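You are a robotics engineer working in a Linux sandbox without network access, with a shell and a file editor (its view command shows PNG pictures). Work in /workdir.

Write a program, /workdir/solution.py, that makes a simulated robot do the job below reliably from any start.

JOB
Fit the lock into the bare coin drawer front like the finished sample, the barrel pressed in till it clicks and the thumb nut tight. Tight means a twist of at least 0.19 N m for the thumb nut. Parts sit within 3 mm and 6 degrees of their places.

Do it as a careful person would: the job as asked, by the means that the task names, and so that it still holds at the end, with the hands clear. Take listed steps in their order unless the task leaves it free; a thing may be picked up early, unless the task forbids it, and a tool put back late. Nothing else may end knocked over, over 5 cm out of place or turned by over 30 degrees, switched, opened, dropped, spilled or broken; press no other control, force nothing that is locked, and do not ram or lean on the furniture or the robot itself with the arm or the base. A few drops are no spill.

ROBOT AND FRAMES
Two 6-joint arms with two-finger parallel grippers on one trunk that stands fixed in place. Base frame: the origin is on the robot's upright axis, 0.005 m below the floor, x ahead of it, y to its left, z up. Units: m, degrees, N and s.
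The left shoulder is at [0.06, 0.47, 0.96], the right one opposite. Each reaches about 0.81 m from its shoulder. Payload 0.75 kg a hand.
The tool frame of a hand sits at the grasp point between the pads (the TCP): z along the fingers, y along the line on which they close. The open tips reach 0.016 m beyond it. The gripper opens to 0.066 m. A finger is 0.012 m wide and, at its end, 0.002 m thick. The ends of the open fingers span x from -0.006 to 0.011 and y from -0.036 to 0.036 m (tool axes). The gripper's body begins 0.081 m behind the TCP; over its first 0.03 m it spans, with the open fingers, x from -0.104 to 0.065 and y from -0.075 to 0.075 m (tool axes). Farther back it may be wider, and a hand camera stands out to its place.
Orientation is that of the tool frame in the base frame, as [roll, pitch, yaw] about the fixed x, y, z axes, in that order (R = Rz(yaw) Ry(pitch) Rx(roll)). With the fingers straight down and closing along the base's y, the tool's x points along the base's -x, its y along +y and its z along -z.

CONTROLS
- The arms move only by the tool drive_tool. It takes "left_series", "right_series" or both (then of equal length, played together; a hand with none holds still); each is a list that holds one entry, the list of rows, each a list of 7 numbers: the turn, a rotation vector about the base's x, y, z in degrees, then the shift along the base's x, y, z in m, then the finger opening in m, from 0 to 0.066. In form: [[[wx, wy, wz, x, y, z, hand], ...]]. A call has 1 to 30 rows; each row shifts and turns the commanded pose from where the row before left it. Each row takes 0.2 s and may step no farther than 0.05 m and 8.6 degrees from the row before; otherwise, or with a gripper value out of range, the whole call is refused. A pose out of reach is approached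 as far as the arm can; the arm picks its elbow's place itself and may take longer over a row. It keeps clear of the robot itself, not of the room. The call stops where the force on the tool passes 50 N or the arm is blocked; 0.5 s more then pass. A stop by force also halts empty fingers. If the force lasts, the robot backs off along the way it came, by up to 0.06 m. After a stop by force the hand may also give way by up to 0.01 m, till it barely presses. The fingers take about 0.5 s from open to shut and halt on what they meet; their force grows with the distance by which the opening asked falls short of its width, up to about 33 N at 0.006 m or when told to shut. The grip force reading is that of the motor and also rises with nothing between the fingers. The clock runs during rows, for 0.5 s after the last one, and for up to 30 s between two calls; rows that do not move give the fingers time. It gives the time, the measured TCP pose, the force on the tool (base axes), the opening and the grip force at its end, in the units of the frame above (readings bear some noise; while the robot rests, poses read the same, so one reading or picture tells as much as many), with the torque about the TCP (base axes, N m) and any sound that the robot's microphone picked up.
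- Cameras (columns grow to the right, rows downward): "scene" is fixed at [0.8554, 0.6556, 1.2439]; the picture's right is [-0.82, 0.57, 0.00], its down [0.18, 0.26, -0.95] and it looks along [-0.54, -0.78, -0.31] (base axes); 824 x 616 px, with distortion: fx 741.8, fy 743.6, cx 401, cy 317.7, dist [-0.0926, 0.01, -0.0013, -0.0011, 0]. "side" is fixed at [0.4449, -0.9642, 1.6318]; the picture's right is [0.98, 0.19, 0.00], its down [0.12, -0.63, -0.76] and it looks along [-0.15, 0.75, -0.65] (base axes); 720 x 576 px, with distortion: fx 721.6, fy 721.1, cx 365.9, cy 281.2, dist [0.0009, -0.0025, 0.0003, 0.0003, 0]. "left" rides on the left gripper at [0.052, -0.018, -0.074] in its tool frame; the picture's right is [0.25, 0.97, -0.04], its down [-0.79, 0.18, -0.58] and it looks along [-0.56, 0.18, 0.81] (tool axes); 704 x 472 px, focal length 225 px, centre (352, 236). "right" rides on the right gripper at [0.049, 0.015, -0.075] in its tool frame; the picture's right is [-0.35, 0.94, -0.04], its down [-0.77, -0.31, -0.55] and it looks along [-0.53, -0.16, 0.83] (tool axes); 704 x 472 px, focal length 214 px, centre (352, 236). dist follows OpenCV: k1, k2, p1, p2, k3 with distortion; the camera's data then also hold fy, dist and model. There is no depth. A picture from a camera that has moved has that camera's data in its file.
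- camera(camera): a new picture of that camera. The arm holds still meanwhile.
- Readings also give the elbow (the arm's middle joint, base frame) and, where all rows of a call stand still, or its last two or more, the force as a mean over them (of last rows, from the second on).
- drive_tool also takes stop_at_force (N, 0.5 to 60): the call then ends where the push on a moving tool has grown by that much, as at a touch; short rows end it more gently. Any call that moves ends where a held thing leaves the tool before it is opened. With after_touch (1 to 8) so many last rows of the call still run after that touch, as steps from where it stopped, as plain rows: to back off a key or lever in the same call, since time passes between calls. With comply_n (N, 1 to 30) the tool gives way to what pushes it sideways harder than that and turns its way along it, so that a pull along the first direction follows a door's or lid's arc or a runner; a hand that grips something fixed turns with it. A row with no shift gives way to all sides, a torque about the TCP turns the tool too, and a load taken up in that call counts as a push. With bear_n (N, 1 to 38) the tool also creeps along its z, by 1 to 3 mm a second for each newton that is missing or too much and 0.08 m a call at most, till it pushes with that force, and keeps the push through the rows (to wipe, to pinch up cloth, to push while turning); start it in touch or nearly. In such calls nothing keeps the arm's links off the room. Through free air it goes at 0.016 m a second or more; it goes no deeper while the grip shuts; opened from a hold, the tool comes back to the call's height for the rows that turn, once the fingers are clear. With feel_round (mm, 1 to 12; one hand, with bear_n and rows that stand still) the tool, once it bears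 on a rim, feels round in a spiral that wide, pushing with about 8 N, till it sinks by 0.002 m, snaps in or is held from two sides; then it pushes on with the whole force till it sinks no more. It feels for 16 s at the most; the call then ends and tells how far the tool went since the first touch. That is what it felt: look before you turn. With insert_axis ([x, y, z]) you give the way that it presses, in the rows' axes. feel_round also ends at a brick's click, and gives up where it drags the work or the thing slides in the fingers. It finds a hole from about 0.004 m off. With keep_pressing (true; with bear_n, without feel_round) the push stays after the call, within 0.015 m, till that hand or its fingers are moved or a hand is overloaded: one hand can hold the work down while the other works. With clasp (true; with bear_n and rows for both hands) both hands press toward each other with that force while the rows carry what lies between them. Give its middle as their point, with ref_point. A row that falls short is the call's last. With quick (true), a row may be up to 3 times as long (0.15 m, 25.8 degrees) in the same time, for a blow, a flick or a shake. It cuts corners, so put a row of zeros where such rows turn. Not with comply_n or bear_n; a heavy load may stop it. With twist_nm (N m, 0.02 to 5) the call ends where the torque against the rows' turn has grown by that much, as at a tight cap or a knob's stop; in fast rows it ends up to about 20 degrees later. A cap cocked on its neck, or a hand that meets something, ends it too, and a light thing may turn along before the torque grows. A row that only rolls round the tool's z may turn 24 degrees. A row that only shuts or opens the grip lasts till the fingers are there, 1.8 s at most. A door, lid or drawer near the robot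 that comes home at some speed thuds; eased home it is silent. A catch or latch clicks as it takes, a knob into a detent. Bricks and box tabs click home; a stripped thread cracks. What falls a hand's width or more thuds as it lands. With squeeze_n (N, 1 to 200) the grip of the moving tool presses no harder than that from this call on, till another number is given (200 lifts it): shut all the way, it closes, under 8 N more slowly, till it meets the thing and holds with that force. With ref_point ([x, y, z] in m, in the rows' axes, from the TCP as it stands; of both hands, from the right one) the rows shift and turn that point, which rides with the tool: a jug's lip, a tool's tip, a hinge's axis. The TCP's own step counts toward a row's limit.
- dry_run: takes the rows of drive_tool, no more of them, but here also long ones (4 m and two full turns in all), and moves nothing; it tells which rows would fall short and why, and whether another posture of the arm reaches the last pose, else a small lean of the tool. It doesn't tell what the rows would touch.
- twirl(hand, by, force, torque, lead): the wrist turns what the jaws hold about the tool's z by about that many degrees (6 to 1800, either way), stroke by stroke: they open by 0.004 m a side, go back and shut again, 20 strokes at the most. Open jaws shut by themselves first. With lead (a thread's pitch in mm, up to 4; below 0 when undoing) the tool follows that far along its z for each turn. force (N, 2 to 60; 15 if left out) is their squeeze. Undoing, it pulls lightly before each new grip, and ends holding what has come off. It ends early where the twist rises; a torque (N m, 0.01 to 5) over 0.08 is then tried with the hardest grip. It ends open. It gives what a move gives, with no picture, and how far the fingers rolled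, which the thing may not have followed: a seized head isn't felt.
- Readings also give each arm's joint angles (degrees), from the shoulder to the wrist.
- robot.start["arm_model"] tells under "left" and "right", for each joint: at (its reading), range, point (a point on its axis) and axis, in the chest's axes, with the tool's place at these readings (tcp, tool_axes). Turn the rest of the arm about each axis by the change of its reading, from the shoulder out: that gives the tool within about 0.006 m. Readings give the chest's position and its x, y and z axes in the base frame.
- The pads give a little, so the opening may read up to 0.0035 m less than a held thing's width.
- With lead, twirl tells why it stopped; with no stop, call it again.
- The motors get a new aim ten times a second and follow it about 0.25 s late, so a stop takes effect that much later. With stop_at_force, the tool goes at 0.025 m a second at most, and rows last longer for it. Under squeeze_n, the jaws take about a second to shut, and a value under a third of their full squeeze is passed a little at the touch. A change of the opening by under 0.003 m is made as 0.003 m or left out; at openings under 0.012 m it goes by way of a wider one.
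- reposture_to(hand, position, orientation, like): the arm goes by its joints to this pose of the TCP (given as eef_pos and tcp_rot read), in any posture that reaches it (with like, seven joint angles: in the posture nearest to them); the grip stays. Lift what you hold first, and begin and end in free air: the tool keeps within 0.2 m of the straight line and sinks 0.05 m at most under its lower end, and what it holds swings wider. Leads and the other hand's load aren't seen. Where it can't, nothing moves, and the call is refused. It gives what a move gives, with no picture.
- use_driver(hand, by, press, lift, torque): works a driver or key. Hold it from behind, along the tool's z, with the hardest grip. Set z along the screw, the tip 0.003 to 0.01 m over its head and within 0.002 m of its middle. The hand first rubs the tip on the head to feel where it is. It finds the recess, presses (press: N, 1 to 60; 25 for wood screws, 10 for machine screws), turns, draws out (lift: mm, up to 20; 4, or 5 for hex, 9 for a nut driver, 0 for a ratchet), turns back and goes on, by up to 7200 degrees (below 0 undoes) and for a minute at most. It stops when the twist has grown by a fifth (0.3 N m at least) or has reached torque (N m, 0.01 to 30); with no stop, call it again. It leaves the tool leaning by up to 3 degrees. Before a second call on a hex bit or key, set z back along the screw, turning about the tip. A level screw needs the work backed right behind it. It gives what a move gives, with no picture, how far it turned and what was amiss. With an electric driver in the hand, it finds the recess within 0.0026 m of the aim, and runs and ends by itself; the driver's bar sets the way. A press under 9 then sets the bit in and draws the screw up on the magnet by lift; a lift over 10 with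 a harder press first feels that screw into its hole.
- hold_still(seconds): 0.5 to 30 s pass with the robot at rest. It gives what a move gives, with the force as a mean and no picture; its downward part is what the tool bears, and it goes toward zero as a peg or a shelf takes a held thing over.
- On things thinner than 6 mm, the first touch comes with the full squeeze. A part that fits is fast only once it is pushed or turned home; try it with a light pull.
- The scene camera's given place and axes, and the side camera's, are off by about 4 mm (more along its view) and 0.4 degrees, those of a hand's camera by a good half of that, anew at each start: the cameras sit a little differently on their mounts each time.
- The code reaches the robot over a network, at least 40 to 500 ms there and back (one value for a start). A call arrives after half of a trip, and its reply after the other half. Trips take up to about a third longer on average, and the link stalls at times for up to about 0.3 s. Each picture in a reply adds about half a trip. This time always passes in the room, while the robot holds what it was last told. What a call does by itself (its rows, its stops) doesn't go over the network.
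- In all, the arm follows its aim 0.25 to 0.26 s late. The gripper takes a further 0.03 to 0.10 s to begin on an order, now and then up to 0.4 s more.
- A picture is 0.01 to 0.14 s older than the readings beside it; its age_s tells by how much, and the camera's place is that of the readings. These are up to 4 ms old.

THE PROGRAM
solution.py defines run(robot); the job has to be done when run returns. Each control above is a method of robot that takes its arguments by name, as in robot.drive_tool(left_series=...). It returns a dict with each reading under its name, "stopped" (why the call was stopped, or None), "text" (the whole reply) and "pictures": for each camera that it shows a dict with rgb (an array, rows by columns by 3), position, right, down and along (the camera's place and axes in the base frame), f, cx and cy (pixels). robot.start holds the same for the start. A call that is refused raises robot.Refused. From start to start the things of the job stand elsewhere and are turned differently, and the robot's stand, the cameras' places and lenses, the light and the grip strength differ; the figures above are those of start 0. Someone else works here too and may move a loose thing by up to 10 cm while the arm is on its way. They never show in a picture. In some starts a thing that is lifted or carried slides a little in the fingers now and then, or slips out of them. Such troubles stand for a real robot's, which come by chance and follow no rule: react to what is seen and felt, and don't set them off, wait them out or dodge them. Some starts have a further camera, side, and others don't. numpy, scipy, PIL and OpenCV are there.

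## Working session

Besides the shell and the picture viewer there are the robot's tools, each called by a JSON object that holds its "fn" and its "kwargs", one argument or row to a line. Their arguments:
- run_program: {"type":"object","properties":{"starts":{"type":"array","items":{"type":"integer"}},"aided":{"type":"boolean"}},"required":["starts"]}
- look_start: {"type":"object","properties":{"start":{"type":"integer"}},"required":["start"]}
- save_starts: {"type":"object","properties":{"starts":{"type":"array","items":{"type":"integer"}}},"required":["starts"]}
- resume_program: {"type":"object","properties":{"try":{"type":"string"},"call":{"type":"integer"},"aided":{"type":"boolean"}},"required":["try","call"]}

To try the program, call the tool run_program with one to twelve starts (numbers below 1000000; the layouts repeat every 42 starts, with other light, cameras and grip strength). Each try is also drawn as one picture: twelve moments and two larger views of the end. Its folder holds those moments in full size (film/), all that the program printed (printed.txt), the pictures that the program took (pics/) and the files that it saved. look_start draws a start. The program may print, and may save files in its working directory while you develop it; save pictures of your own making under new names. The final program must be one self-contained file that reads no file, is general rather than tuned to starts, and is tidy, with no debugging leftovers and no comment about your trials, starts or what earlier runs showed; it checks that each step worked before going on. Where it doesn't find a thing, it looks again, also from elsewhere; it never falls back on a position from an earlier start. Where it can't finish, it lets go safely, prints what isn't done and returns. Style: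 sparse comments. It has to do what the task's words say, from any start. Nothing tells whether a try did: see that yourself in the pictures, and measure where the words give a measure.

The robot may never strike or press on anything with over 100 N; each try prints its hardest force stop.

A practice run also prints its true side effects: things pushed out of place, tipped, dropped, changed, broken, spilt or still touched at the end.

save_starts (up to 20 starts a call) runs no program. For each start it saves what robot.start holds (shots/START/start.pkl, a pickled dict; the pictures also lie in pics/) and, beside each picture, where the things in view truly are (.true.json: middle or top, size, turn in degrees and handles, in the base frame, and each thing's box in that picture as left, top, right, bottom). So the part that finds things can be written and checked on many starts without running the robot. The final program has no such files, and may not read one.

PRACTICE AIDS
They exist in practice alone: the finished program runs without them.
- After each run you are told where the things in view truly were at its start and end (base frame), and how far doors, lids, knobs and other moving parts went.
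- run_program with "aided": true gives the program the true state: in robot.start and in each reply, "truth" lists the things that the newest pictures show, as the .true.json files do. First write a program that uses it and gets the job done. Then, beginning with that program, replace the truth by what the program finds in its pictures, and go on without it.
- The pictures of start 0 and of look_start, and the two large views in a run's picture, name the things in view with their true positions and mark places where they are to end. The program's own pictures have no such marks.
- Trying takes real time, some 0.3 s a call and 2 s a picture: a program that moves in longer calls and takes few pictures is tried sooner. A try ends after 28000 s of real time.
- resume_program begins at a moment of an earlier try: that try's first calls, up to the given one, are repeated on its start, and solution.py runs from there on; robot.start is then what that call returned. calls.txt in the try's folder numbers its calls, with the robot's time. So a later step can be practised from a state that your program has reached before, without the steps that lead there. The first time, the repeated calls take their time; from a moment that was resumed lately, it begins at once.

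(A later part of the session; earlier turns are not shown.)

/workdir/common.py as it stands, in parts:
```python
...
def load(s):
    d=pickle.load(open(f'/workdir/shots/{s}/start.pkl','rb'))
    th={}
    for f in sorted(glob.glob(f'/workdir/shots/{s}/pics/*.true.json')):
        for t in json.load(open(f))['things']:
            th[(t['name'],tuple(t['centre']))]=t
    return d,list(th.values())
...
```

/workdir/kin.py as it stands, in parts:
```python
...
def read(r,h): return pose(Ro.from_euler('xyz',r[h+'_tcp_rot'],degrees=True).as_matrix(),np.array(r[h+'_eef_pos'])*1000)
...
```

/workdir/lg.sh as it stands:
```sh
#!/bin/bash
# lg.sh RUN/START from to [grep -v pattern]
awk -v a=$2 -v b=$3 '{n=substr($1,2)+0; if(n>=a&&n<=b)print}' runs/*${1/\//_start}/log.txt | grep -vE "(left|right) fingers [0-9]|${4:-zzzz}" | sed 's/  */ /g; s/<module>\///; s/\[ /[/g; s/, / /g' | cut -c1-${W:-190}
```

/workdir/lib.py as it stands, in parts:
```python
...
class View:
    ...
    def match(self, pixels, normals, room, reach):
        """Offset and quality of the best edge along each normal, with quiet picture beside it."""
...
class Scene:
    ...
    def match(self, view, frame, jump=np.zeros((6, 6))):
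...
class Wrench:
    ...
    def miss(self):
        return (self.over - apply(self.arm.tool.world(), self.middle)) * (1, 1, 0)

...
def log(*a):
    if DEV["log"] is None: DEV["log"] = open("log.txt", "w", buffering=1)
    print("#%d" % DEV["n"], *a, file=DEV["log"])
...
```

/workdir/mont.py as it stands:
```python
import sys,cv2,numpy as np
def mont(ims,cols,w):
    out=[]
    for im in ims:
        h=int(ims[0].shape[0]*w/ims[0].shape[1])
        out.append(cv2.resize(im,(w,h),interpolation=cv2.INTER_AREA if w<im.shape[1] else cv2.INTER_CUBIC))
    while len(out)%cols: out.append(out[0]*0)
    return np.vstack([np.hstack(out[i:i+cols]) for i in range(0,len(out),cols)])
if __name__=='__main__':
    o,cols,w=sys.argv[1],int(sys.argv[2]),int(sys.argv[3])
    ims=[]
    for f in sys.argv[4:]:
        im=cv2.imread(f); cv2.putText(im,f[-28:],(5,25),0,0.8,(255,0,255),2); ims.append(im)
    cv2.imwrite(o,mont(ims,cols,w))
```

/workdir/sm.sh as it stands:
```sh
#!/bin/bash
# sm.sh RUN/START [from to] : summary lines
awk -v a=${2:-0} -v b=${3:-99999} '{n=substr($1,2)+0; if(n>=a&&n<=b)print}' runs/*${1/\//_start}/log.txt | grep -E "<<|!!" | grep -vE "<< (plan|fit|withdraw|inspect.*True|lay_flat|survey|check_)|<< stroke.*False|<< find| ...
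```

```bash
cd /workdir; cat ev.sh; ./ev.sh 032 2>&1 | cut -c1-230 | tail -90
```

```text
#!/bin/bash
# ev.sh RUN : only the unusual events of each try
for d in runs/$1_start*; do s=${d##*start}; echo -n "[$s] "; N=200 ./sm.sh $1/$s | tr '#' '\n' | grep -vE "^[0-9]+ (pick|down) . [a-z]+ *$|insert . [a-z]+ \[|stroke|^ *$" | sed -E 's/ TRUE.*//; s/ \[[^]]*\] -?[0-9]+( |$)/ /' | tr '\n' ';' | cut -c1-${C:-700}; echo; done
[104] 62 draw_near ;686 upright [0.2 -0.2 30.3 -0.6 -0.3 0.0] turns 5.26 ;

[141] 50 draw_near ;81 draw_near ;112 draw_near ;122 pick R barrel False ;126 search barrel PROP1;154 search barrel ;279 rise/move !! SLIP ;281 pick R bar False ;285 search bar TIPPED1;321 insert R bar False TIPPED1 ;325 search ba

[42] 10 search front ;70 draw_near ;934 upright [-0.1 -0.2 29.1 -0.2 0.2 -0.0] turns 7.31 ;

[49] 53 draw_near ;84 draw_near ;142 rise/move !! SLIP ;143 pick R bar False ;147 search bar ;215 search bar ;602 rise/move !! None ['left: row 4 (row 4: the arm is stretched; short by 0.004 m and 0.0 degrees)'] ;608 upright [0.5 

[55] 58 draw_near ;762 upright [-0.8 -0.2 29.8 -0.6 -1.1 0.0] turns 5.93 ;

[62] 61 draw_near ;105 travel/move !! SLIP ;106 insert L barrel False ;110 search barrel TIPPED1 PROP2;131 guide/nudge !! None ['left: row 11 (row 11: the arm is stretched; short by 0.006 m and 0.0 degrees)'] ;132 guide/nudge !! N

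[63] 29 draw_near ;240 rise/move !! SLIP ;241 pick R bar False ;245 search bar ;774 upright [-0.0 -0.4 30.0 -0.0 -0.0 0.0] turns 5.32 ;

[65] 10 search front ;749 upright [1.2 -0.1 29.3 0.8 0.6 0.0] turns 5.12 ;

[77] 61 draw_near ;224 insert R bar False [28.8 27.3 14.2 2.0 3.6 -0.5] ;736 upright [0.1 1.2 30.1 0.4 0.4 -0.0] turns 6.81 ;

[89] 31 draw_near ;714 upright [0.2 -0.7 29.9 -0.5 -0.9 0.0] turns 5.74 ;

[92] 30 draw_near ;242 rise/move !! SLIP ;244 pick L bar False ;249 search bar ;800 upright False [-1.6 0.2 29.0 -0.4 -1.4 0.0] turns 5.86 ;844 upright [0.2 -0.5 29.3 -0.7 -0.2 -0.0] turns 5.93 ;

[99] 32 draw_near ;40 search front ;65 draw_near ;301 insert L bar False [31.6 24.2 15.0 -6.4 -0.8 0.1] ;315 pick L bar False ;319 search bar PROP13;338 pick L bar False ;343 search bar PROP2;369 search bar PROP1;403 search bar ;4
```

```bash
cd /workdir; cat > x9.py <<'E'
import pickle,sys,numpy as np
for s in sys.argv[1:]:
    f=open(f'runs/{s}/truth.pkl','rb');last=None;out=[]
    while 1:
        try:n,ts=pickle.load(f)
        except EOFError:break
        for t in ts:
            if t['name']=='bare coin drawer front':
                p=np.r_[np.array(t['centre'][:2])*1000,t['yaw']]
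                if last is None or abs(p-last).max()>4: out.append('#%d %.0f,%.0f,%.0f'%(n,*p));last=p
    print(s,*out,sep=' | ')
E
python x9.py 032_start99 032_start62 032_start141 032_start104 032_start65
```

```text
032_start99 | #3 529,-20,-117 | #32 461,10,-118 | #65 410,54,-118 | #298 408,59,-117 | #360 390,59,-105 | #843 393,60,-110 | #1042 396,61,-122
032_start62 | #3 510,-21,-103 | #64 424,76,-111 | #208 408,84,-107 | #298 403,86,-106
032_start141 | #3 529,-20,-117 | #50 509,-7,-118 | #81 456,31,-118 | #112 416,-65,-119
032_start104 | #3 510,-21,-103 | #65 435,74,-105
032_start65 | #3 469,19,-81 | #5 422,99,-82 | #623 420,104,-84 | #746 421,108,-90
```

```bash
cd /workdir; for s in 99 141 62; do echo -n "[$s] "; N=300 ./sm.sh 032/$s | tr '\n' ' ' | cut -c1-2600; echo; done; grep -E "^#(2[0-9]|3[0-9]|4[0-9]|5[0-9]|6[0-5]) " runs/032_start99/log.txt | cut -c1-150 | grep -v "see\|find" | tail -55
```

```text
[99] #32 draw_near [526.7 -23.9] 91 #40 search front [468.5 12.9 850.6] 61 TRUE 461,10,851 y-118 t0 #65 draw_near [419.1 53.9] -5 #82 pick R barrel #91 down R barrel #109 pick L barrel #146 insert L barrel [-0.0 1.0 4.6 -0.0 0.1 0.9] #164 pick R bar #212 insert R bar [-33.0 -26.9 12.0 -0.1 0.0 -179.8] #228 pick R bar #239 down R bar #261 pick L bar #301 insert L bar False [31.6 24.2 15.0 -6.4 -0.8 0.1] #315 pick L bar False #319 search bar [403.2 93.9 859.0] 66 PROP13 TRUE 401,95,862 y63 t27 #338 pick L bar False #343 search bar [397.8 92.1 863.7] 62 PROP2 TRUE 400,95,862 y63 t0 #369 search bar [372.9 90.9 863.9] 74 PROP1 TRUE 373,94,862 y75 t0 #391 pick L bar #399 down L bar #403 search bar [454.1 62.6 853.0] -112 TRUE 454,67,851 y-112 t0 #423 rise/move !! SLIP #425 pick L bar False #429 search bar [454.7 65.6 853.2] -115 TRUE 454,70,851 y-114 t0 #450 pick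 L bar #504 insert L bar False [34.9 27.6 12.0 0.0 0.0 0.1] #525 pick L bar #556 insert L bar [31.5 27.7 12.0 0.1 0.0 0.0] #576 pick R cam #588 down R cam #604 pick L cam #643 insert L cam [0.3 -0.1 23.8 -0.0 0.1 89.7] #659 pick R nut #693 insert R nut [-0.1 0.2 35.5 0.0 0.0 -44.3] #1039 stroke turns 7.18 #1046 upright [-0.3 -0.1 29.3 0.1 -0.4 0.0] turns 7.18  

[141] #50 draw_near [507.6 -11.9] 85 #81 draw_near [458.0 29.9] 38 #112 draw_near [414.8 -68.5] -19 #122 pick R barrel False #126 search barrel [474.1 -300.1 857.7] -5 PROP1 TRUE 478,-295,855 y85 t0 #141 pick R barrel #150 down R barrel #154 search barrel [492.8 -277.4 858.0] 22 TRUE 496,-271,855 y113 t0 #173 pick R barrel #199 insert R barrel [0.5 0.1 4.5 0.0 -0.1 0.4] #217 pick R bar #264 insert R bar [-30.7 -27.3 12.0 -0.0 -0.0 -179.7] #279 rise/move !! SLIP #281 pick R bar False #285 search bar [513.6 -196.9 857.0] 82 TIPPED1 TRUE 514,-189,855 y82 t90 #310 pick R bar #321 down R bar #321 insert R bar False [528.1 -191.6 855.7] 21 TIPPED1 #325 search bar [530.3 -197.2 855.8] 22 TRUE 535,-190,855 y22 t0 #342 pick R bar #375 insert R bar [31.1 28.0 11.9 1.5 2.6 -0.4] #394 pick R cam #434 insert R cam [0.8 -0.4 23.7 -0.0 0.0 -89.7] #458 pick R nut #462 insert R nut False [418.0 -72.9 928.8] 39 #477 down R nut #482 search front [415.7 -68.3 850.7] 61 TRUE 417,-64,851 y-118 t0 #499 pick R nut #617 insert R nut False [418.2 -67.0 902.9] 16 PROP1 #630 down R nut #634 search nut [482.7 -169.6 856.0] -0 TRUE 485,-164,855 y-134 t0 #658 pick R nut #662 insert R nut False [419.4 -71.0 932.6] 105 #690 insert R nut [0.4 -0.3 35.6 0.0 0.0 45.3] #996 stroke turns 7.09 #1002 upright [0.7 -0.1 29.7 -0.2 0.1 -0.0] turns 7.09  

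[62] #61 draw_near [421.2 76.4] -21 #79 pick R barrel #89 down R barrel #104 pick L barrel #105 travel/move !! SLIP #106 insert L barrel False [421.8 73.3 854.1] 0 #110 search barrel [426.0 65.8 865.8] 17 TIPPED1 PROP2 TRUE 413,-10,918 y-44 t1 #128 pick L barrel #131 guide/nudge !! None ['left: row 11 (row 11: the arm is stretched; short by 0.006 m and 0.0 degrees)'] #132 guide/nudge !! None ['left: row 3 (row 3: the arm is stretched; short by 0.006 m and 0.0 degrees)'] #133 guide/nudge !! None ['left: row 2 (row 2: the arm is stretched; short by 0.004 m and 0.0 degrees)'] #134 guide/nudge !! None ['left: row 3 (row 3: the arm is stretched; short by 0.005 m and 0.0 degrees)'] #150 down L barrel #155 search barrel [475.2 72.5 853.7] -47 TIPPED1 TRUE 413,-10,918 y-44 t1 #173 pick L barrel #182 down L barrel #186 search barrel [475.0 36.4 853.8] -89 TIPPED1 TRUE 413,-10,918 y-44 t1 #206 pick R barrel #215 down R barrel #215 insert R barrel False [489.6 -269.6 858.9] 133 TIPPED1 #219 search barrel [498.0 -278.4 858.9] 137 TRUE 498,-278,859 y138 t0 #237 pick R barrel #247 down R barrel #262 pick L barrel #294 insert L barrel [0.5 1.5 4.8 0.1 0.1 2.1] #312 pick R bar #382 insert R bar [-30.5 -27.5 12.0 -0.0 -0.1 179.6] #406 pick R bar #416 down R bar #432 pick L bar #477 insert L bar [30.8 27.7 11.9 -0.0 -0.0 0.2] #497 pick R cam #498 travel/move !! SLIP #499 down R cam #503 search cam [451.7 -215.3 861.0] 13 PROP1 TRUE 452,-216,859 y104 t0 #520 pick R cam #529 down R cam #534 search cam [474.4 -205.7 861.4] -1 TRUE 475,-206,859 y90 t0 #556 pick R cam #566 down R cam #583 pick L cam #613 insert L cam [0.2 -0.1 23.8 0.0 -0.0 90.5] #619 search nut [452.0 -242.7 861.9] -0 TRUE 452,-243,859 y-68 t0 #636 pick R nut #645 down R nut #661 pick L nut #697 insert L nut [0.1 1.2 35.5 -0.0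 -0.0 -44.9] #901 stroke turns 5.13 #908 upright [-0.6 0.1 29.1 -0.3 -1.2 0.0] turns 5.13  

#20     guide/nudge t44 [391.5 -12.9 871.2] lag [ 2.4 -5.0 -6.2] F [-6.7 -8.2  4.9] M -0.01 w0.0 g26
#21     feel_table/relax t45 [391.6 -12.9 871.4] lag [-0.1 -0.0  0.8] F [4.1 4.3 7.8] M 0.07 w0.0 g25
#22     rise/move t47 [388.7 -11.9 938.6] lag [ 2.5 -1.2 19.4] F [ 1.6  1.8 -5.7] M -0.01 w0.0 g26
#23     rise/move t49 [389.7 -10.4 946.9] lag [ 1.5 -2.7 11.1] F [-1.5 -1.4 -4.3] M -0.01 w0.0 g26
#24     travel/move t50 [374.0 -13.9 922.5] lag [-0.8  0.7 -6.6] F [-3.7 -5.8  0.3] M 0.01 w0.0 g25
#25     guide/nudge t53 [374.1 -13.3 869.5] lag [-1.1  0.2 -7.4] F [ -7.6 -10.4   2.1] M -0.03 w0.0 g26
#26     guide/nudge t54 [374.1 -13.2 869.5] lag [ -1.6   0.2 -10.4] F [2.2 0.8 8.9] M 0.02 w0.0 g26
#27     feel_table/relax t56 [374.2 -13.3 869.6] lag [-0.1  0.1  0.9] F [6.8 9.5 3.8] M 0.04 w0.0 g26
#28     rise/move t58 [374.2 -13.4 942.4] lag [-0.3 -0.1 14.5] F [ 2.5  3.0 -3.6] M 0.02 w0.0 g26
#28 << survey  cpu 8.8
#28 >> draw_near
#29     travel/move t61 [498.1 -58.9 996.6] lag [-0.9 -3.8 12.4] F [10.5 11.3  1.2] M 0.0 w59.8 g0
#31     travel/move t64 [524.9 -24.2 924.5] lag [ 0.2  5.4 -0.9] F [-11.2 -10.9  -1.0] M -0.01 w59.8 g0
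#32 << draw_near  [526.7 -23.9] 91 cpu 0.7
#32 >> draw_near
#33     rise/move t67 [525.3 -23.2 950.3] lag [-0.6 -1.0  9.8] F [-1.1 -1.0 -3.6] M 0.01 w59.8 g0
#34     travel/move t68 [497.9 -59.6 998.0] lag [-0.6 -2.9 11.2] F [12.5 12.6  1.3] M -0.01 w59.8 g0
#35 >> search front
#36     travel/move t70 [505.0 -53.9 983.4] lag [ 2.3  1.0 -1.1] F [-10.4  -9.1  -1.9] M 0.03 w59.8 g0
#37 >> inspect front
#38     park/move t76 [ 297.5 -364.7 1082.7] lag [-2.5 -4.8 -8.0] F [6.0 2.7 2.8] M 0.01 w59.8 g0
#39     travel/move t79 [458.4  38.8 982.1] lag [ 1.7 -4.9  1.0] F [-9.4 10.6 -3.0] M 0.02 w60.0 g0
#40 << inspect front True [468.5  12.9 850.6] 61 cpu 1.6
#40 << search front  [468.5  12.9 850.6] 61 TRUE 461,10,851 y-118 t0 cpu 3.2
#41     travel/move t83 [455.6  47.9 986.9] lag [ 1.4  2.2 14.6] F [ 0.0  0.1 -4.5] M 0.0 w60.0 g0
#43     travel/move t85 [461.4  20.1 917.6] lag [ 0.5 -2.2 -2.1] F [-0.7  1.2  3.2] M -0.05 w60.0 g0
#45     draw_near/grip t88 [462.0  19.6 916.1] lag [-0.4 -0.6 -0.6] F [ 2.3 -2.1  2.8] M -0.01 w0.0 g26
#46     guide/nudge t90 [462.8  19.4 878.2] lag [-0.6 -1.6 -2.1] F [-1.8  1.8  2.4] M 0.02 w0.0 g26
#47     guide/nudge t91 [462.9  18.9 876.5] lag [-0.8 -2.1 -3.4] F [-1.2  2.9  2.8] M 0.0 w0.0 g25
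#48     guide/nudge t92 [463.0  18.9 871.3] lag [-1.0 -2.7 -1.2] F [-4.7  6.2  2.2] M 0.01 w0.0 g26
#49     guide/nudge t94 [463.4  18.5 870.6] lag [-1.5 -2.9 -3.0] F [-1.1  0.3  2.2] M 0.02 w0.0 g25
#50     guide/nudge t95 [463.3  17.0 870.7] lag [-1.8 -1.8 -5.0] F [-0.4 -1.0  5.7] M 0.01 w0.0 g26
#51     guide/nudge t96 [463.5  16.1 870.7] lag [-2.4 -0.2 -7.0] F [-0.9  2.1  7.8] M -0.02 w0.0 g26
#52     draw_near/drag t97 [460.2  19.9 870.3] lag [-5.1  1.3 -5.8] F [  9.4 -10.9   8.6] M -0.02 w0.0 g26
#53     draw_near/drag t98 [454.5  25.4 870.5] lag [-5.5  1.0 -6.8] F [  9.3 -10.1   8.6] M -0.02 w0.0 g26
#54     draw_near/drag t99 [449.3  30.1 870.6] lag [-6.4  1.4 -7.6] F [ 9.6 -9.4  8.1] M 0.01 w0.0 g26
#55     draw_near/drag t100 [443.8  35.1 870.6] lag [-7.1  1.6 -8.5] F [ 8.9 -9.5  9.3] M 0.0 w0.0 g25
#56     draw_near/drag t101 [438.5  40.1 870.8] lag [-7.9  1.6 -8.9] F [ 8.5 -9.6  8.8] M -0.01 w0.0 g26
#57     draw_near/drag t102 [432.4  45.4 870.5] lag [-8.1  1.3 -9.1] F [ 9.6 -7.8  9.1] M 0.02 w0.0 g26
#58     draw_near/drag t103 [426.1  50.4 870.5] lag [-8.1  1.3 -9.3] F [ 7.9 -7.4 10.5] M 0.02 w0.0 g25
#59     draw_near/drag t104 [419.9  55.1 870.4] lag [-8.2  1.5 -8.4] F [ 8.0 -8.5  9.2] M 0.03 w0.0 g26
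#60     draw_near/drag t105 [414.1  59.4 870.5] lag [-6.8  0.7 -8.6] F [ 8.4 -7.4  8.7] M 0.02 w0.0 g26
#61     drag/relax t106 [413.9  59.4 870.4] lag [0.2 0.0 1.1] F [ 6.7 -8.1  3.9] M 0.0 w0.0 g26
#62     rise/move t108 [410.6  63.2 907.9] lag [ 3.1 -3.9 15.5] F [ 2.1 -1.7 -5.7] M 0.04 w0.0 g25
#63     rise/move t110 [409.4  63.2 937.5] lag [ 1.1 -0.1 16.1] F [ 1.5 -0.9 -5.8] M 0.03 w0.0 g26
#64     travel/move t112 [416.3  80.1 999.0] lag [-0.1  3.1  5.0] F [-3.7  3.5 -4.2] M 0.03 w59.8 g0
#65 << draw_near  [419.1  53.9] -5 cpu 4.8
#65 >> plan barrel
#65 << plan barrel  [ 515.8 -267.1  856.0] -1 cpu 0.2
#65 >> pick right barrel
```

View /workdir/runs/032_start99/film.png

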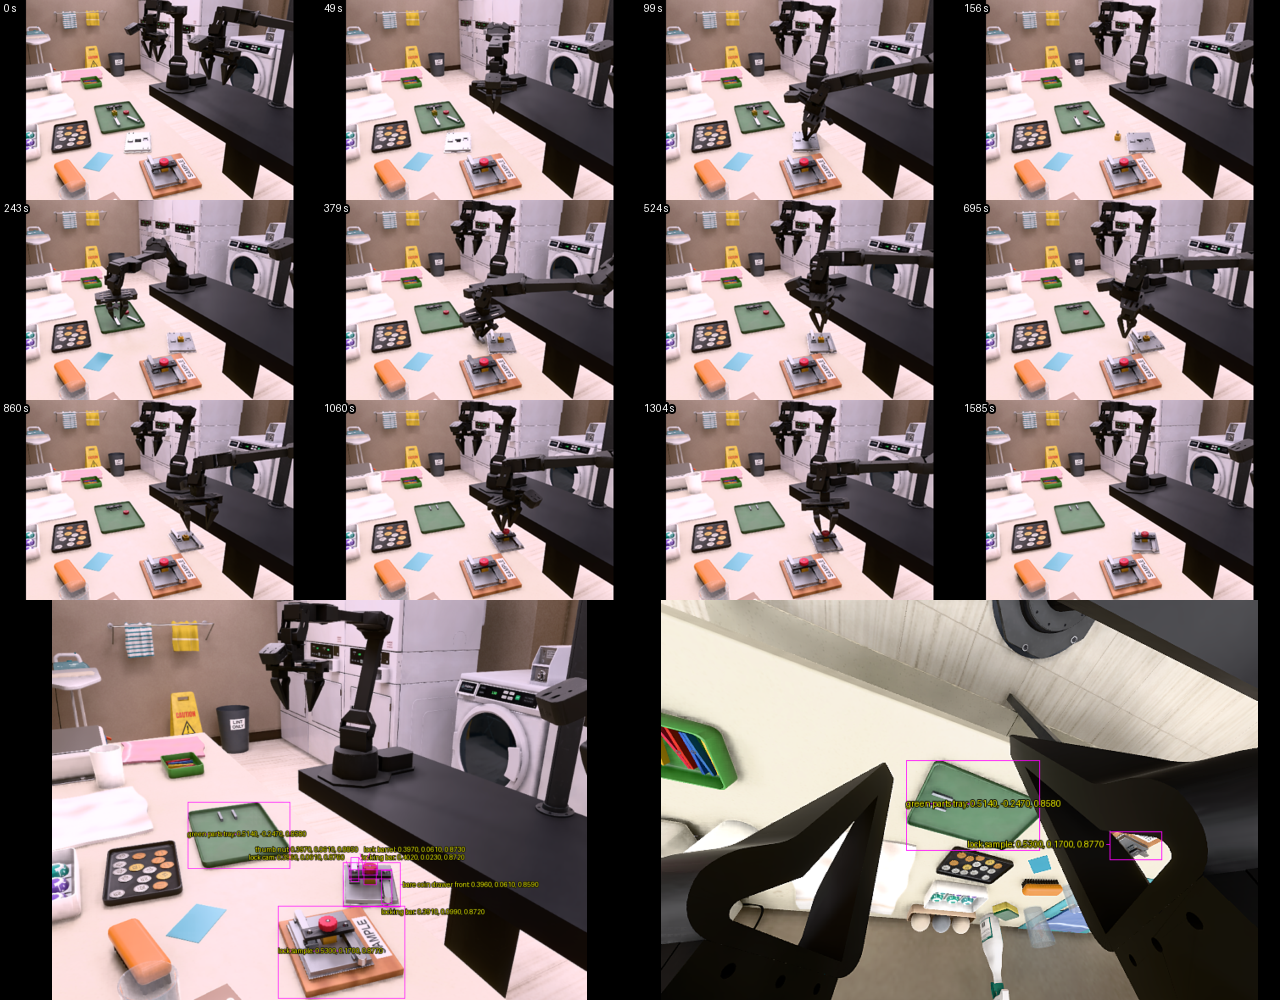

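```bash
cd /workdir; cat f.sh; awk '{n=substr($1,2)+0} n>=459 && n<=545' runs/032_start141/log.txt | grep -E "see|rel|>>|<<" | cut -c1-140 | head -60; cat ov.py | head -30
```

```text
#!/bin/bash
# f.sh RUN/START from to : very compact call log
W=220 ./lg.sh $1 $2 $3 "see|>>|plan" | sed -E 's/ t[0-9]+ / /; s/ M [-0-9.]+//; s/ g[0-9]+//; s/press_home\///; s/guide\/nudge/n/; s/ F \[[-0-9.]+ [-0-9.]+ ([-0-9.]+)\]/ F\1/; s/ lag / /; s/ cpu.*//' | cut -c1-130 | tr '\n' ' '; echo; echo
#460       see right front 0.31/0.31 --
#460       see right nut 0.43/0.46 d [-0.1  0.6 -0.0] [ 0.1 -0.2 -0.7] k0.923
#460 rel nut [ -1.8  -4.2  84.8   0.9   0.3 -22.7]
#462 >> find front
#462 << find front False [415.3 -69.5 850.6] 62 cpu 2.7
#462 << insert right nut False [418.0 -72.9 928.8] 39 cpu 3.2
#462 >> set_down right nut
#464       see right nut 0.44/0.55 d [-1.5  4.0 -0.0] [ 0.3 -0.0 -2.9] k0.922
#473     let_go/relax t567 [ 483.4 -161.8  875.6] lag [-0.0 -0.0  0.8] F [5.8 4.9 8.1] M -0.04 w22.0 g34
#477       see right nut 0.54/0.54 d [-0.0  0.1  0.1] [-1.0  0.4 -0.6] k0.922
#477 << set_down right nut  [ 482.4 -171.4  855.4] -0 cpu 0.5
#477 >> search front
#480 >> find front
#480       see right front 0.46 d [0.0 0.2 0.9] [0.0 1.0 1.1] k0.923
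#480 << find front True [415.4 -68.8 850.6] 61 cpu 1.3
#480 >> inspect front
#482 >> find front
#482       see right front 0.46 d [0.0 0.2 1.1] [0.1 0.2 0.2] k0.923
#482 << find front True [415.7 -68.3 850.7] 61 cpu 1.3
#482 << inspect front True [415.7 -68.3 850.7] 61 cpu 1.3
#482 << search front  [415.7 -68.3 850.7] 61 TRUE 417,-64,851 y-118 t0 cpu 2.7
#484       see right front 0.48/0.48 d [0.1 0.2 0.1] [-0.3  0.5  0.1] k0.923
#484 >> plan nut
#484 << plan nut  [ 482.4 -171.3  855.6] -0 cpu 0.6
#484 >> pick right nut
#486       see right nut 0.52/0.52 d [ 0.0 -0.1  0.0] [ 0.3  0.5 -0.0] k0.923
#492       see right nut 0.52/0.52 d [ 0.0  0.1 -0.0] [-0.4 -0.1 -0.3] k0.923
#499 << pick right nut True [ 479.7 -171.8  920.2] 0 cpu 0.5
#499 >> insert right nut
#501       see right front 0.33/0.34 d [-0.1  0.1 -0.2] [-0.2 -0.1  0.9] k0.923
#501       see right nut 0.48/0.47 d [-0.4  0.5  0.0] [ 0.3 -0.1 -0.9] k0.923
#501 rel nut [ -0.9  -3.2  87.1   0.2  -0.1 -45.4]
#506       see right front 0.43/0.43 d [0.1 0.2 0.2] [-0.0 -1.0 -0.0] k0.923
#506       see right nut 0.43/0.52 d [-1.4  2.5  0.0] [-1.1 -0.4  0.8] k0.923
#506 rel nut [ -1.7   2.1  52.5  -1.7   2.4 -45.0]
#512       see right front 0.44/0.44 d [0.0 0.1 0.2] [-0.7 -0.1 -0.7] k0.923
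#512       see right nut 0.47/0.46 d [0.0 0.0 0.0] [ 0.0 -0.0  0.0] k0.923
#512 rel nut [  0.2   0.5  48.9  -0.0  -0.3 -44.9]
#517       see right front 0.41/0.42 d [-0.0 -0.0  0.1] [ 0.5 -0.0 -0.2] k0.923
#517       see right nut 0.46/0.47 d [-0.0  0.0  0.0] [-0.0  0.0  0.0] k0.923
#517 rel nut [  1.4  -1.0  45.4   0.2  -0.2 -45.2]
#518     insert/relax t614 [419.1 -55.6 913.7] lag [-0.2 -0.2  0.9] F [2.9 2.9 5.2] M 0.03 w22.4 g33
#524       see right front 0.40/0.40 d [ 0.0  0.0 -0.0] [ 0.0 -0.3  0.1] k0.923
#524       see right nut 0.46/0.47 d [ 0.0 -0.0  0.0] [-0.0 -0.0  0.0] k0.923
#524 rel nut [ -0.8   0.6  51.9   0.1  -0.2 -44.9]
#538       see right front 0.45/0.45 d [0.0 0.1 0.0] [-0.2 -0.0 -0.3] k0.923
#538       see right nut 0.47/0.48 d [-0.0  0.0  0.0] [0.0 0.0 0.0] k0.923
#538 rel nut [  1.0   0.5  45.4   0.1  -0.2 -45.2]
#539     insert/relax t632 [418.1 -55.3 913.6] lag [-0.4 -0.4  0.9] F [3.1 4.3 6.6] M 0.02 w22.4 g33
#544       see right front 0.41/0.41 d [ 0.0  0.1 -0.1] [ 0.1 -0.1  0.3] k0.923
#544       see right nut 0.46/0.45 d [ 0.0  0.0 -0.0] [ 0.0 -0.0 -0.0] k0.923
#544 rel nut [ -0.2   0.7  52.5  -0.2   0.2 -44.7]
"""ov.py RUN call call ... : overlays of the filter's state after each picture"""
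import sys,glob,json
from lib import *
from mont import mont
def pic(run,n):
    p=f'/workdir/runs/{run}/ck/{n:03d}.pic'
    if os.path.exists(p): name,c=pickle.load(open(p,'rb'));c['rgb']=cv2.imdecode(c['rgb'],1);return name,c
    i=[int(l.split()[0]) for l in open(f'runs/{run}/calls.txt') if 'camera' in l].index(n)
    f=sorted(glob.glob(f'/workdir/runs/{run}/pics/*.png'))[4+i];c=json.load(open(f[:-3]+'json'));c['rgb']=cv2.imread(f)[...,::-1];return f.split('_')[-1][:-4],c
def state(run,n,after=True):
    ns=sorted(int(f[-7:-4]) for f in glob.glob(f'/workdir/runs/{run}/ck/*.pkl'));m=([k for k in ns if k>=n]+[ns[-1]])[0] if after else n-1
    job=restore(f'/workdir/runs/{run}/ck/{m:03d}.pkl');name,c=pic(run,n);return job,View(c,[f for f in job.scene.frames if f.name==name][-1]),c
def draw(job,v,c,box=(200,70,300,200),s=2):
    o=cv2.warpAffine(c['rgb'][...,::-1],np.array([[s,0,-s*box[0]],[0,s,-s*box[1]]],float),(int(box[2]*s),int(box[3]*s)),flags=cv2.INTER_CUBIC)
    for f in job.scene.frames:
        if f.shape and f.parent:
            T=job.scene.predict(v,f)[0];e=v.outline(f.shape,T,job.scene.occluders(v,f))[0]
            for p in (v.project(apply(T,e[:,:3]))-box[:2])*s: cv2.circle(o,tuple((p*16).astype(int)),16,(255,0,255) if f.name=='front' else (255,200,0),-1,cv2.LINE_AA,4)
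    return o
if __name__=='__main__':
    a=sys.argv[1:];kw={};cols=3
    if a[0]=='-f': a=a[1:];kw=dict(box=(0,0,704,472),s=1);cols=2
    if a[0]=='-z': a=a[1:];kw=dict(box=(270,130,165,130),s=4);cols=2
    run=glob.glob('runs/*'+a[0].replace('/','_start'))[0][5:];ims=[]
    for n in map(int,a[1:]):
        o=draw(*state(run,n),**kw);cv2.putText(o,str(n),(5,22),0,.7,(0,0,255),2);ims.append(o)
    cv2.imwrite('tmp/a.png',mont(ims,min(cols,len(ims)),ims[0].shape[1]))
```

```bash
cd /workdir; python ov.py 032/141 460 512 517 538; awk '{n=substr($1,2)+0} n>=545 && n<=690' runs/032_start141/log.txt | grep -E " rel " | cut -c1-70; ./f.sh 032/141 512 538
```

```text
#561 rel nut [  0.6  -0.2  45.5   0.2  -0.4 -44.9]
#572 rel nut [ -0.3   1.2  51.9   0.1  -0.3 -45.0]
#581 rel nut [ -0.0  -0.0  45.1   0.4  -0.6 -45.0]
#592 rel nut [ -0.2  -1.1  50.7  -0.1  -0.9 -44.7]
#615 rel nut [  0.9  -0.4  39.0   0.3  -0.5 -45.0]
#638 rel cam [  0.8  -0.5  23.6  -0.1   0.0 -89.6]
#660 rel nut [-1.9 -3.7 88.1  2.6 -1.2 44.1]
#664 rel nut [-0.8 -1.4 67.9  2.1 -0.2 45.4]
#670 rel nut [-0.2  0.3 52.8 -0.2 -0.1 45.0]
#685 rel nut [ 0.3 -0.0 36.9 -0.5 -0.4 45.0]
#690 rel nut [ 0.4 -0.3 35.6  0.0  0.0 45.3]
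#690 << insert right nut True [417.3 -67.4 884.2] 107 rel [ 0.4 -0.3 3
#512 rel nut [0.2 0.5 48.9 -0.0 -0.3 -44.9] #513 n [417.2 -56.4 915.6] [2.8 -0.7 -1.4] F-2.0 w22.4 #514 n [418.0 -56.6 913.7] [2.1 -0.7 -2.5] F0.9 w22.4 #515 n [418.4 -56.3 913.8] [1.3 -1.1 -4.8] F4.2 w22.4 #516 n [418.9 -55.8 913.6] [0.1 -1.9 -4.6] F8.9 w22.4 #517 rel nut [1.4 -1.0 45.4 0.2 -0.2 -45.2] #518 insert/relax [419.1 -55.6 913.7] [-0.2 -0.2 0.9] F5.2 w22.4 #519 rise/move [418.4 -56.3 928.4] [0.6 0.7 10.0] F-4.2 w22.4 #520 n [419.3 -55.6 926.3] [-1.5 -0.4 9.2] F0.4 w22.4 #521 n [418.0 -56.8 923.2] [-1.8 0.3 12.3] F-0.5 w22.4 #522 n [417.6 -56.2 921.0] [-2.0 -0.0 11.5] F0.2 w22.4 #523 n [416.9 -57.0 919.7] [-1.7 0.7 11.3] F0.5 w22.4 #524 rel nut [-0.8 0.6 51.9 0.1 -0.2 -44.9] #525 n [416.6 -57.4 919.7] [-1.0 1.4 8.3] F-2.0 w22.4 #526 n [416.8 -56.9 920.3] [-0.6 1.5 7.7] F-2.9 w22.4 #527 n [417.0 -56.5 920.4] [-0.4 1.4 4.6] F-1.0 w22.4 #528 n [417.0 -56.6 920.3] [-0.1 1.5 1.6] F-0.2 w22.4 #529 n [417.4 -55.8 919.7] [-0.3 0.8 -0.8] F-1.4 w22.4 #530 n [418.0 -55.2 919.8] [-0.9 -0.3 -3.9] F3.3 w22.4 #531 n [417.8 -55.6 918.4] [-1.1 -0.8 -2.5] F3.0 w22.4 #532 n [416.8 -56.3 918.3] [-0.4 -0.7 -2.4] F-0.7 w22.4 #533 n [417.2 -55.8 918.2] [-0.5 -1.3 -5.3] F3.7 w22.4 #534 n [416.9 -56.3 914.8] [-0.1 -1.2 -4.9] F3.0 w22.4 #535 n [417.6 -55.7 913.5] [-0.4 -2.0 -5.7] F6.3 w22.4 #536 n [417.6 -55.7 913.5] [-0.6 -2.5 -5.7] F6.4 w22.4 #537 n [417.7 -55.7 913.5] [-0.9 -3.0 -5.7] F11.0 w22.4 #538 rel nut [1.0 0.5 45.4 0.1 -0.2 -45.2] 
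```

View /workdir/tmp/a.png

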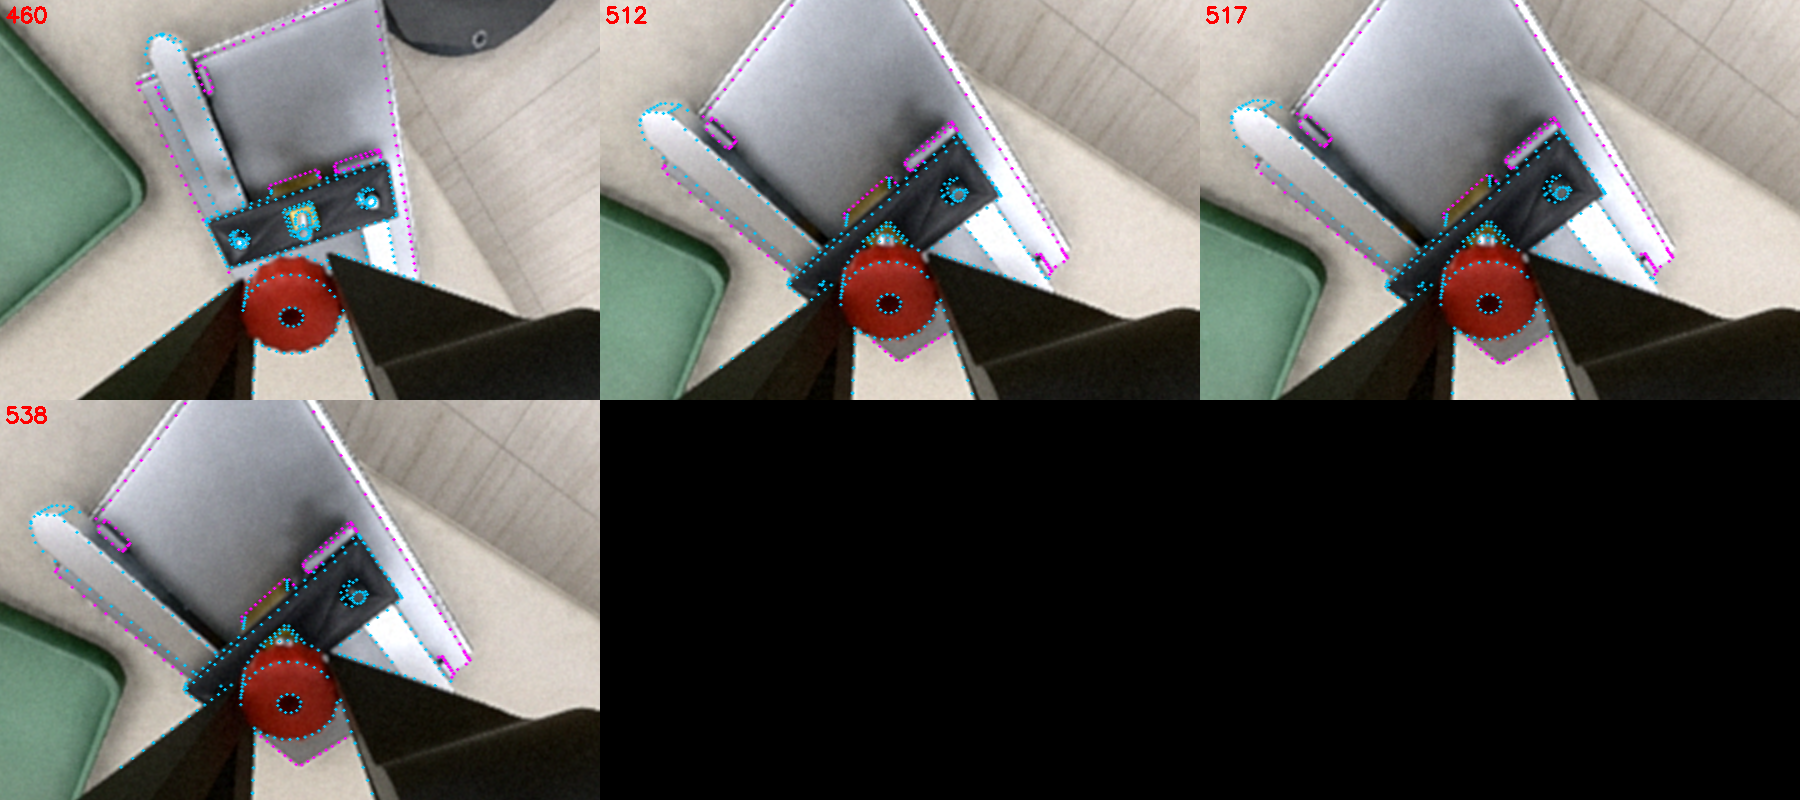

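```bash
cd /workdir; cat src/c_scene.py; grep -n "SEEN" src/*.py
```

```text
# ---------------------------------------------------------------- estimation

Fit = namedtuple("Fit", "score twist information jacobian spread", defaults=[None] * 4)
# A part that is not upright is taken at its handle, if any, and put down after a righting turn.
Posture = namedtuple("Posture", "shape size symmetry righting handle", defaults=[None, None])
LEAN = 37 * DEG  # at a handle the hand leans by this much, first one way and then the other
SEEN = 0.32


def sigmas(tilt, turn, across, height):
    return np.diag([tilt * DEG, tilt * DEG, turn * DEG, across, across, height])


class Frame:
    """A pose relative to a parent frame, with six entries in the filter's state."""

    def __init__(self, name, shape=None):
        self.name, self.shape = name, shape
        self.parent, self.local, self.slot = None, np.eye(4), None

    def world(self):
        return self.parent.world() @ self.local if self.parent else self.local

    def twists(self):
        return adjoint(self.world())

    def correct(self, change):
        self.local = self.local @ twist(change)


class Part(Frame):
    """A part with its origin under the middle of its body and its length along x.

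    The first of its postures is the upright one.
    """

    def __init__(self, name, colour, *postures):
        super().__init__(name)
        self.colour, self.postures = colour, postures
        self.seen_in_hand = self.strayed = self.propped = False
        self.failures = self.misses = 0
        self.doubts = []  # places where it only seemed to lie
        self.assume(postures[0])

    def assume(self, posture):
        self.posture, self.tipped = posture, posture is not self.postures[0]
        self.shape, self.size, self.symmetry = posture.shape, np.array(posture.size), posture.symmetry
        self.skin = (grid((0, 0), 1, 1) + UP) * self.size * (0.36, 0.3, 0.9)
        self.turns = [flat(yaw=2 * np.pi * i / self.symmetry) for i in range(self.symmetry)]

    def level(self):
        half = self.size[2] / 2 * UP
        return flat(*apply(self.world(), half) - half, heading(self.world()))

    def footprint(self):
        return grid((0, 0), 0.5, 0.25) * self.size + 5 * UP


def make_barrel():
    shape, size = barrel_shape(), (20.2, 20.2, SHOULDER)
    return Part("barrel", "brass", Posture(shape, size, 4),
                Posture(Tipped(shape, (0, 90), 9.8, 10.2), size, 1, (0, -2 * LEAN, 0), flat(z=1)))


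def make_bar():
    shape, size = bar_shape(), (78, 12, BAR_TOP)
    sides = [Posture(Tipped(shape, (-90 * side, 0), 5.7, 5.9), size, 1, (2 * LEAN * side, 0, 0),
                     flat(PIN_X, 13 * side, -1.5, side * np.pi / 2)) for side in (1, -1)]
    return Part("bar", "grey", Posture(shape, size, 1), *sides,
                Posture(Tipped(shape, (180, 8.6), 5.7, 11.1), (78, 12, 16), 1, (LEAN, 0, 0)))


def make_nut():
    shape, righting = nut_shape(), (0, -2 * LEAN, 0)
    return Part("nut", "red", Posture(shape, (26, 26, NUT_TOP), 16),
                Posture(Tipped(shape, (0, 90), 8.6, 12.9), (11, 26, 22), 1, righting, flat(z=3)),
                Posture(Tipped(shape, (0, 180), NUT_TOP, 0), (26, 26, 11), 16, righting, flat(z=-1)))


class Scene:
    """Kalman filter over all frames and the lock's scale (state entry 0)."""

    def __init__(self):
        self.scale = 1.0
        self.frames = []
        self.cov = np.array([[0.04 ** 2]])
        self.rng = np.random.default_rng(0)

    def put(self, frame, parent, local, sigma):
        if frame.slot is None:
            frame.slot = slice(len(self.cov), len(self.cov) + 6)
            self.cov = np.pad(self.cov, (0, 6))
            self.frames.append(frame)
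        frame.parent, frame.local = parent, local
        self.cov[frame.slot] = self.cov[:, frame.slot] = 0
        self.loosen(frame, sigma)
        return frame

    def loosen(self, frame, sigma):
        self.cov[frame.slot, frame.slot] += sigma @ sigma.T

    def transform(self, frame, A):
        """Replace the frame's errors by A times the whole state's."""
        self.cov[frame.slot] = A @ self.cov
        self.cov[:, frame.slot] = self.cov @ A.T

    def tie(self, view, frame):
        """Note that the frame's place on its plane was read off this view and shares its errors."""
        T, J, _ = self.predict(view, frame)
        ray = inv(T)[:3, 3]
        J[:, frame.slot.start + 2:frame.slot.start + 5] = 0
        A = np.eye(len(self.cov))[frame.slot]
        A[2] -= J[2]
        A[3:5] -= (J[3:5] - np.outer(ray[:2] / ray[2], J[5])) * self.scale
        self.transform(frame, A)

    def turn_round(self, frame):
        half = flat(yaw=np.pi)
        frame.local = frame.local @ half
        self.transform(frame, adjoint(half) @ np.eye(len(self.cov))[frame.slot])

    def fade(self, frame, kept, sigma):
        """Let a passing error decay toward zero."""
        frame.local = twist(kept * np.r_[rotvec(frame.local[:3, :3]), frame.local[:3, 3]])
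        self.cov[frame.slot] *= kept
        self.cov[:, frame.slot] *= kept
        self.loosen(frame, sigma * np.sqrt(1 - kept ** 2))

    def jacobian(self, frame):
        J = np.zeros((6, len(self.cov)))
        while frame:
            J[:, frame.slot] = frame.twists()
            frame = frame.parent
        return J

    def sized(self, frame):
        k = self.scale if isinstance(frame, Part) else 1
        return frame.world() @ np.diag([k, k, k, 1])

    def occluders(self, view, but=None):
        back = inv(view.camera.world())
        return [(f.shape, back @ self.sized(f), 0.5 if isinstance(f, Part) else 1.0)
                for f in self.frames if f.shape and f.parent and f is not but]

    def predict(self, view, frame):
        """The frame's pose in the view, its derivative by the state and its covariance."""
        T = inv(view.camera.world()) @ self.sized(frame)
        J = adjoint(inv(frame.world())) @ (self.jacobian(frame) - self.jacobian(view.camera))
        noise = sigmas(0.2, 0.15, 0.15, 0.25) ** 2
        if isinstance(frame, Part):
            J[3:] /= self.scale
            J[3:, 0] = eye = inv(T)[:3, 3]
            # Blur changes the apparent size a little, and so the apparent distance.
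            noise[3:, 3:] += np.outer(eye, eye) * (0.5 * norm(eye) / view.focal[0] / frame.size.max()) ** 2
        return T, J, J @ self.cov @ J.T + noise

    def match(self, view, frame, jump=np.zeros((6, 6))):
        T, J, spread = self.predict(view, frame)
        spread = spread + jump @ jump.T
        others = self.occluders(view, frame)
        args = frame.shape, T, spread, others
        fits = [view.refine(*args, x) for x in view.guesses(*args, self.rng)]
        if not fits:
            return Fit(0.0)
        score, x, information = max(fits, key=lambda fit: fit[0])
        if isinstance(frame, Part):
            skin = apply(T @ twist(x), frame.skin)
            shown = view.shows(skin, others)
            if shown.any():
                share = view.colour(frame.colour, skin[shown]).mean()
                telling = frame.colour in ("brass", "red") and (frame.strayed or frame.tipped)
                score *= ramp(share, -0.2, 0.35) + 0.35 * telling * ramp(share, 0.4, 0.8)
        return Fit(score, x, information, J, spread)

    def pin_shows(self, view, bar, fit):
        """From 0 to 1, whether a matched bar has its pin where it should be."""
        if fit.twist is None:
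            return 0.0
        T = self.predict(view, bar)[0] @ twist(fit.twist) @ (bar.shape.pose if bar.tipped else np.eye(4))
        rows = apply(T, [[(PIN_X + x, 0, z) for x in (-5.5, -2.3, -1.2, 0, 1.2, 2.3, 5.5)]
                         for z in np.linspace(BAR_TOP + 1, PIN_TOP - 2, 6)])
        body = Shape().prism(rect(*bar.size[:2]), 0, BAR_TOP)
        shown = view.shows(rows[:, 3], [(body, T, 0), *self.occluders(view, bar)])
        return np.where(shown, view.stands_out(rows), 0.4).mean()

    def likeness(self, view, part, jump=np.zeros((6, 6))):
        """How much the picture looks like the part, and the local pose at which it does."""
        fit = self.match(view, part, jump)
        pin = 0.3 * (self.pin_shows(view, part, fit) - 0.4) if part.name == "bar" else 0
        return fit.score + pin, part.local if fit.twist is None else part.local @ twist(fit.twist)

    def observe(self, view, frame, jump=None, fresh=True):
        """Match the frame's shape and update the filter. With jump it may have moved by that much.

        A view that is not fresh repeats an earlier one and counts only if it shows such a move.
        """
        fit = self.match(view, frame)
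        if jump is not None:
            moved = self.match(view, frame, jump)
            if moved.score > max(fit.score + 0.06, SEEN):
                self.loosen(frame, np.repeat([[1], [self.scale]], 3, 0) * jump)
                fit, fresh = moved, True
        if fit.score < SEEN or not fresh:
            return fit.score >= SEEN
        gain = self.cov @ fit.jacobian.T @ inv(fit.spread)
        self.cov -= gain @ (fit.spread - inv(inv(fit.spread) + fit.information)) @ gain.T
        self.cov = (self.cov + self.cov.T) / 2
        change = gain @ fit.twist
        self.scale *= np.exp(change[0])
        for other in self.frames:
            other.correct(change[other.slot])
        return True
src/c_scene.py:9:SEEN = 0.32
src/c_scene.py:202:            if moved.score > max(fit.score + 0.06, SEEN):
src/c_scene.py:205:        if fit.score < SEEN or not fresh:
src/c_scene.py:206:            return fit.score >= SEEN
src/e_job.py:264:        for needed in (0.39, SEEN):
src/e_job.py:293:        if self.find(views, self.sample, self.ahead(), 480, SEEN):
src/e_job.py:295:        if not self.find(views, self.front, self.ahead(), 300, SEEN):
```

```bash
cd /workdir; python - <<'E'
import glob,re,numpy as np
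lo=[]
for d in sorted(glob.glob('runs/0[23][0129]_start*')):
    if not re.match(r'runs/(029|030|031|032)',d): continue
    L=open(d+'/log.txt').read().split('\n');s=[];miss=[]
    for l in L:
        m=re.match(r'#(\d+)\s+see (left|right) front ([\d./]+) (d|--)',l)
        if m:
            v=max(map(float,m[3].split('/')))
            (s.append(v) if m[4]=='d' else miss.append('#%s:%.2f'%(m[1],v)))
    if min(s)<0.38 or miss: print(d[5:],'min %.2f p10 %.2f med %.2f'%(min(s),np.percentile(s,10),np.median(s)),*miss)
E
```

```text
029_start1 min 0.33 p10 0.36 med 0.49 #630:0.32
029_start12 min 0.35 p10 0.45 med 0.54
029_start17 min 0.37 p10 0.43 med 0.51
029_start21 min 0.36 p10 0.39 med 0.52
029_start22 min 0.37 p10 0.40 med 0.50
029_start24 min 0.36 p10 0.40 med 0.51 #692:0.32
029_start26 min 0.33 p10 0.50 med 0.55 #1026:0.16
029_start30 min 0.32 p10 0.36 med 0.46 #460:0.29 #471:0.31 #572:0.32 #643:0.31 #686:0.31
030_start17 min 0.37 p10 0.41 med 0.51
030_start31 min 0.35 p10 0.44 med 0.55
030_start32 min 0.36 p10 0.41 med 0.52 #5:0.19
030_start37 min 0.41 p10 0.44 med 0.50 #652:0.29 #699:0.06 #702:0.07 #705:0.07
030_start39 min 0.37 p10 0.39 med 0.46 #803:0.17 #806:0.14 #809:0.15
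031_start47 min 0.47 p10 0.49 med 0.53 #5:0.08
032_start104 min 0.37 p10 0.39 med 0.57 #453:0.33
032_start141 min 0.34 p10 0.41 med 0.49 #460:0.31 #660:0.34 #662:0.32
032_start42 min 0.42 p10 0.49 med 0.56 #5:0.11
032_start49 min 0.35 p10 0.40 med 0.53
032_start55 min 0.37 p10 0.41 med 0.52
032_start62 min 0.36 p10 0.41 med 0.58
032_start63 min 0.33 p10 0.39 med 0.55
032_start65 min 0.41 p10 0.43 med 0.52 #5:0.10
032_start89 min 0.37 p10 0.42 med 0.55
032_start99 min 0.35 p10 0.42 med 0.53 #32:0.10 #35:0.13
```

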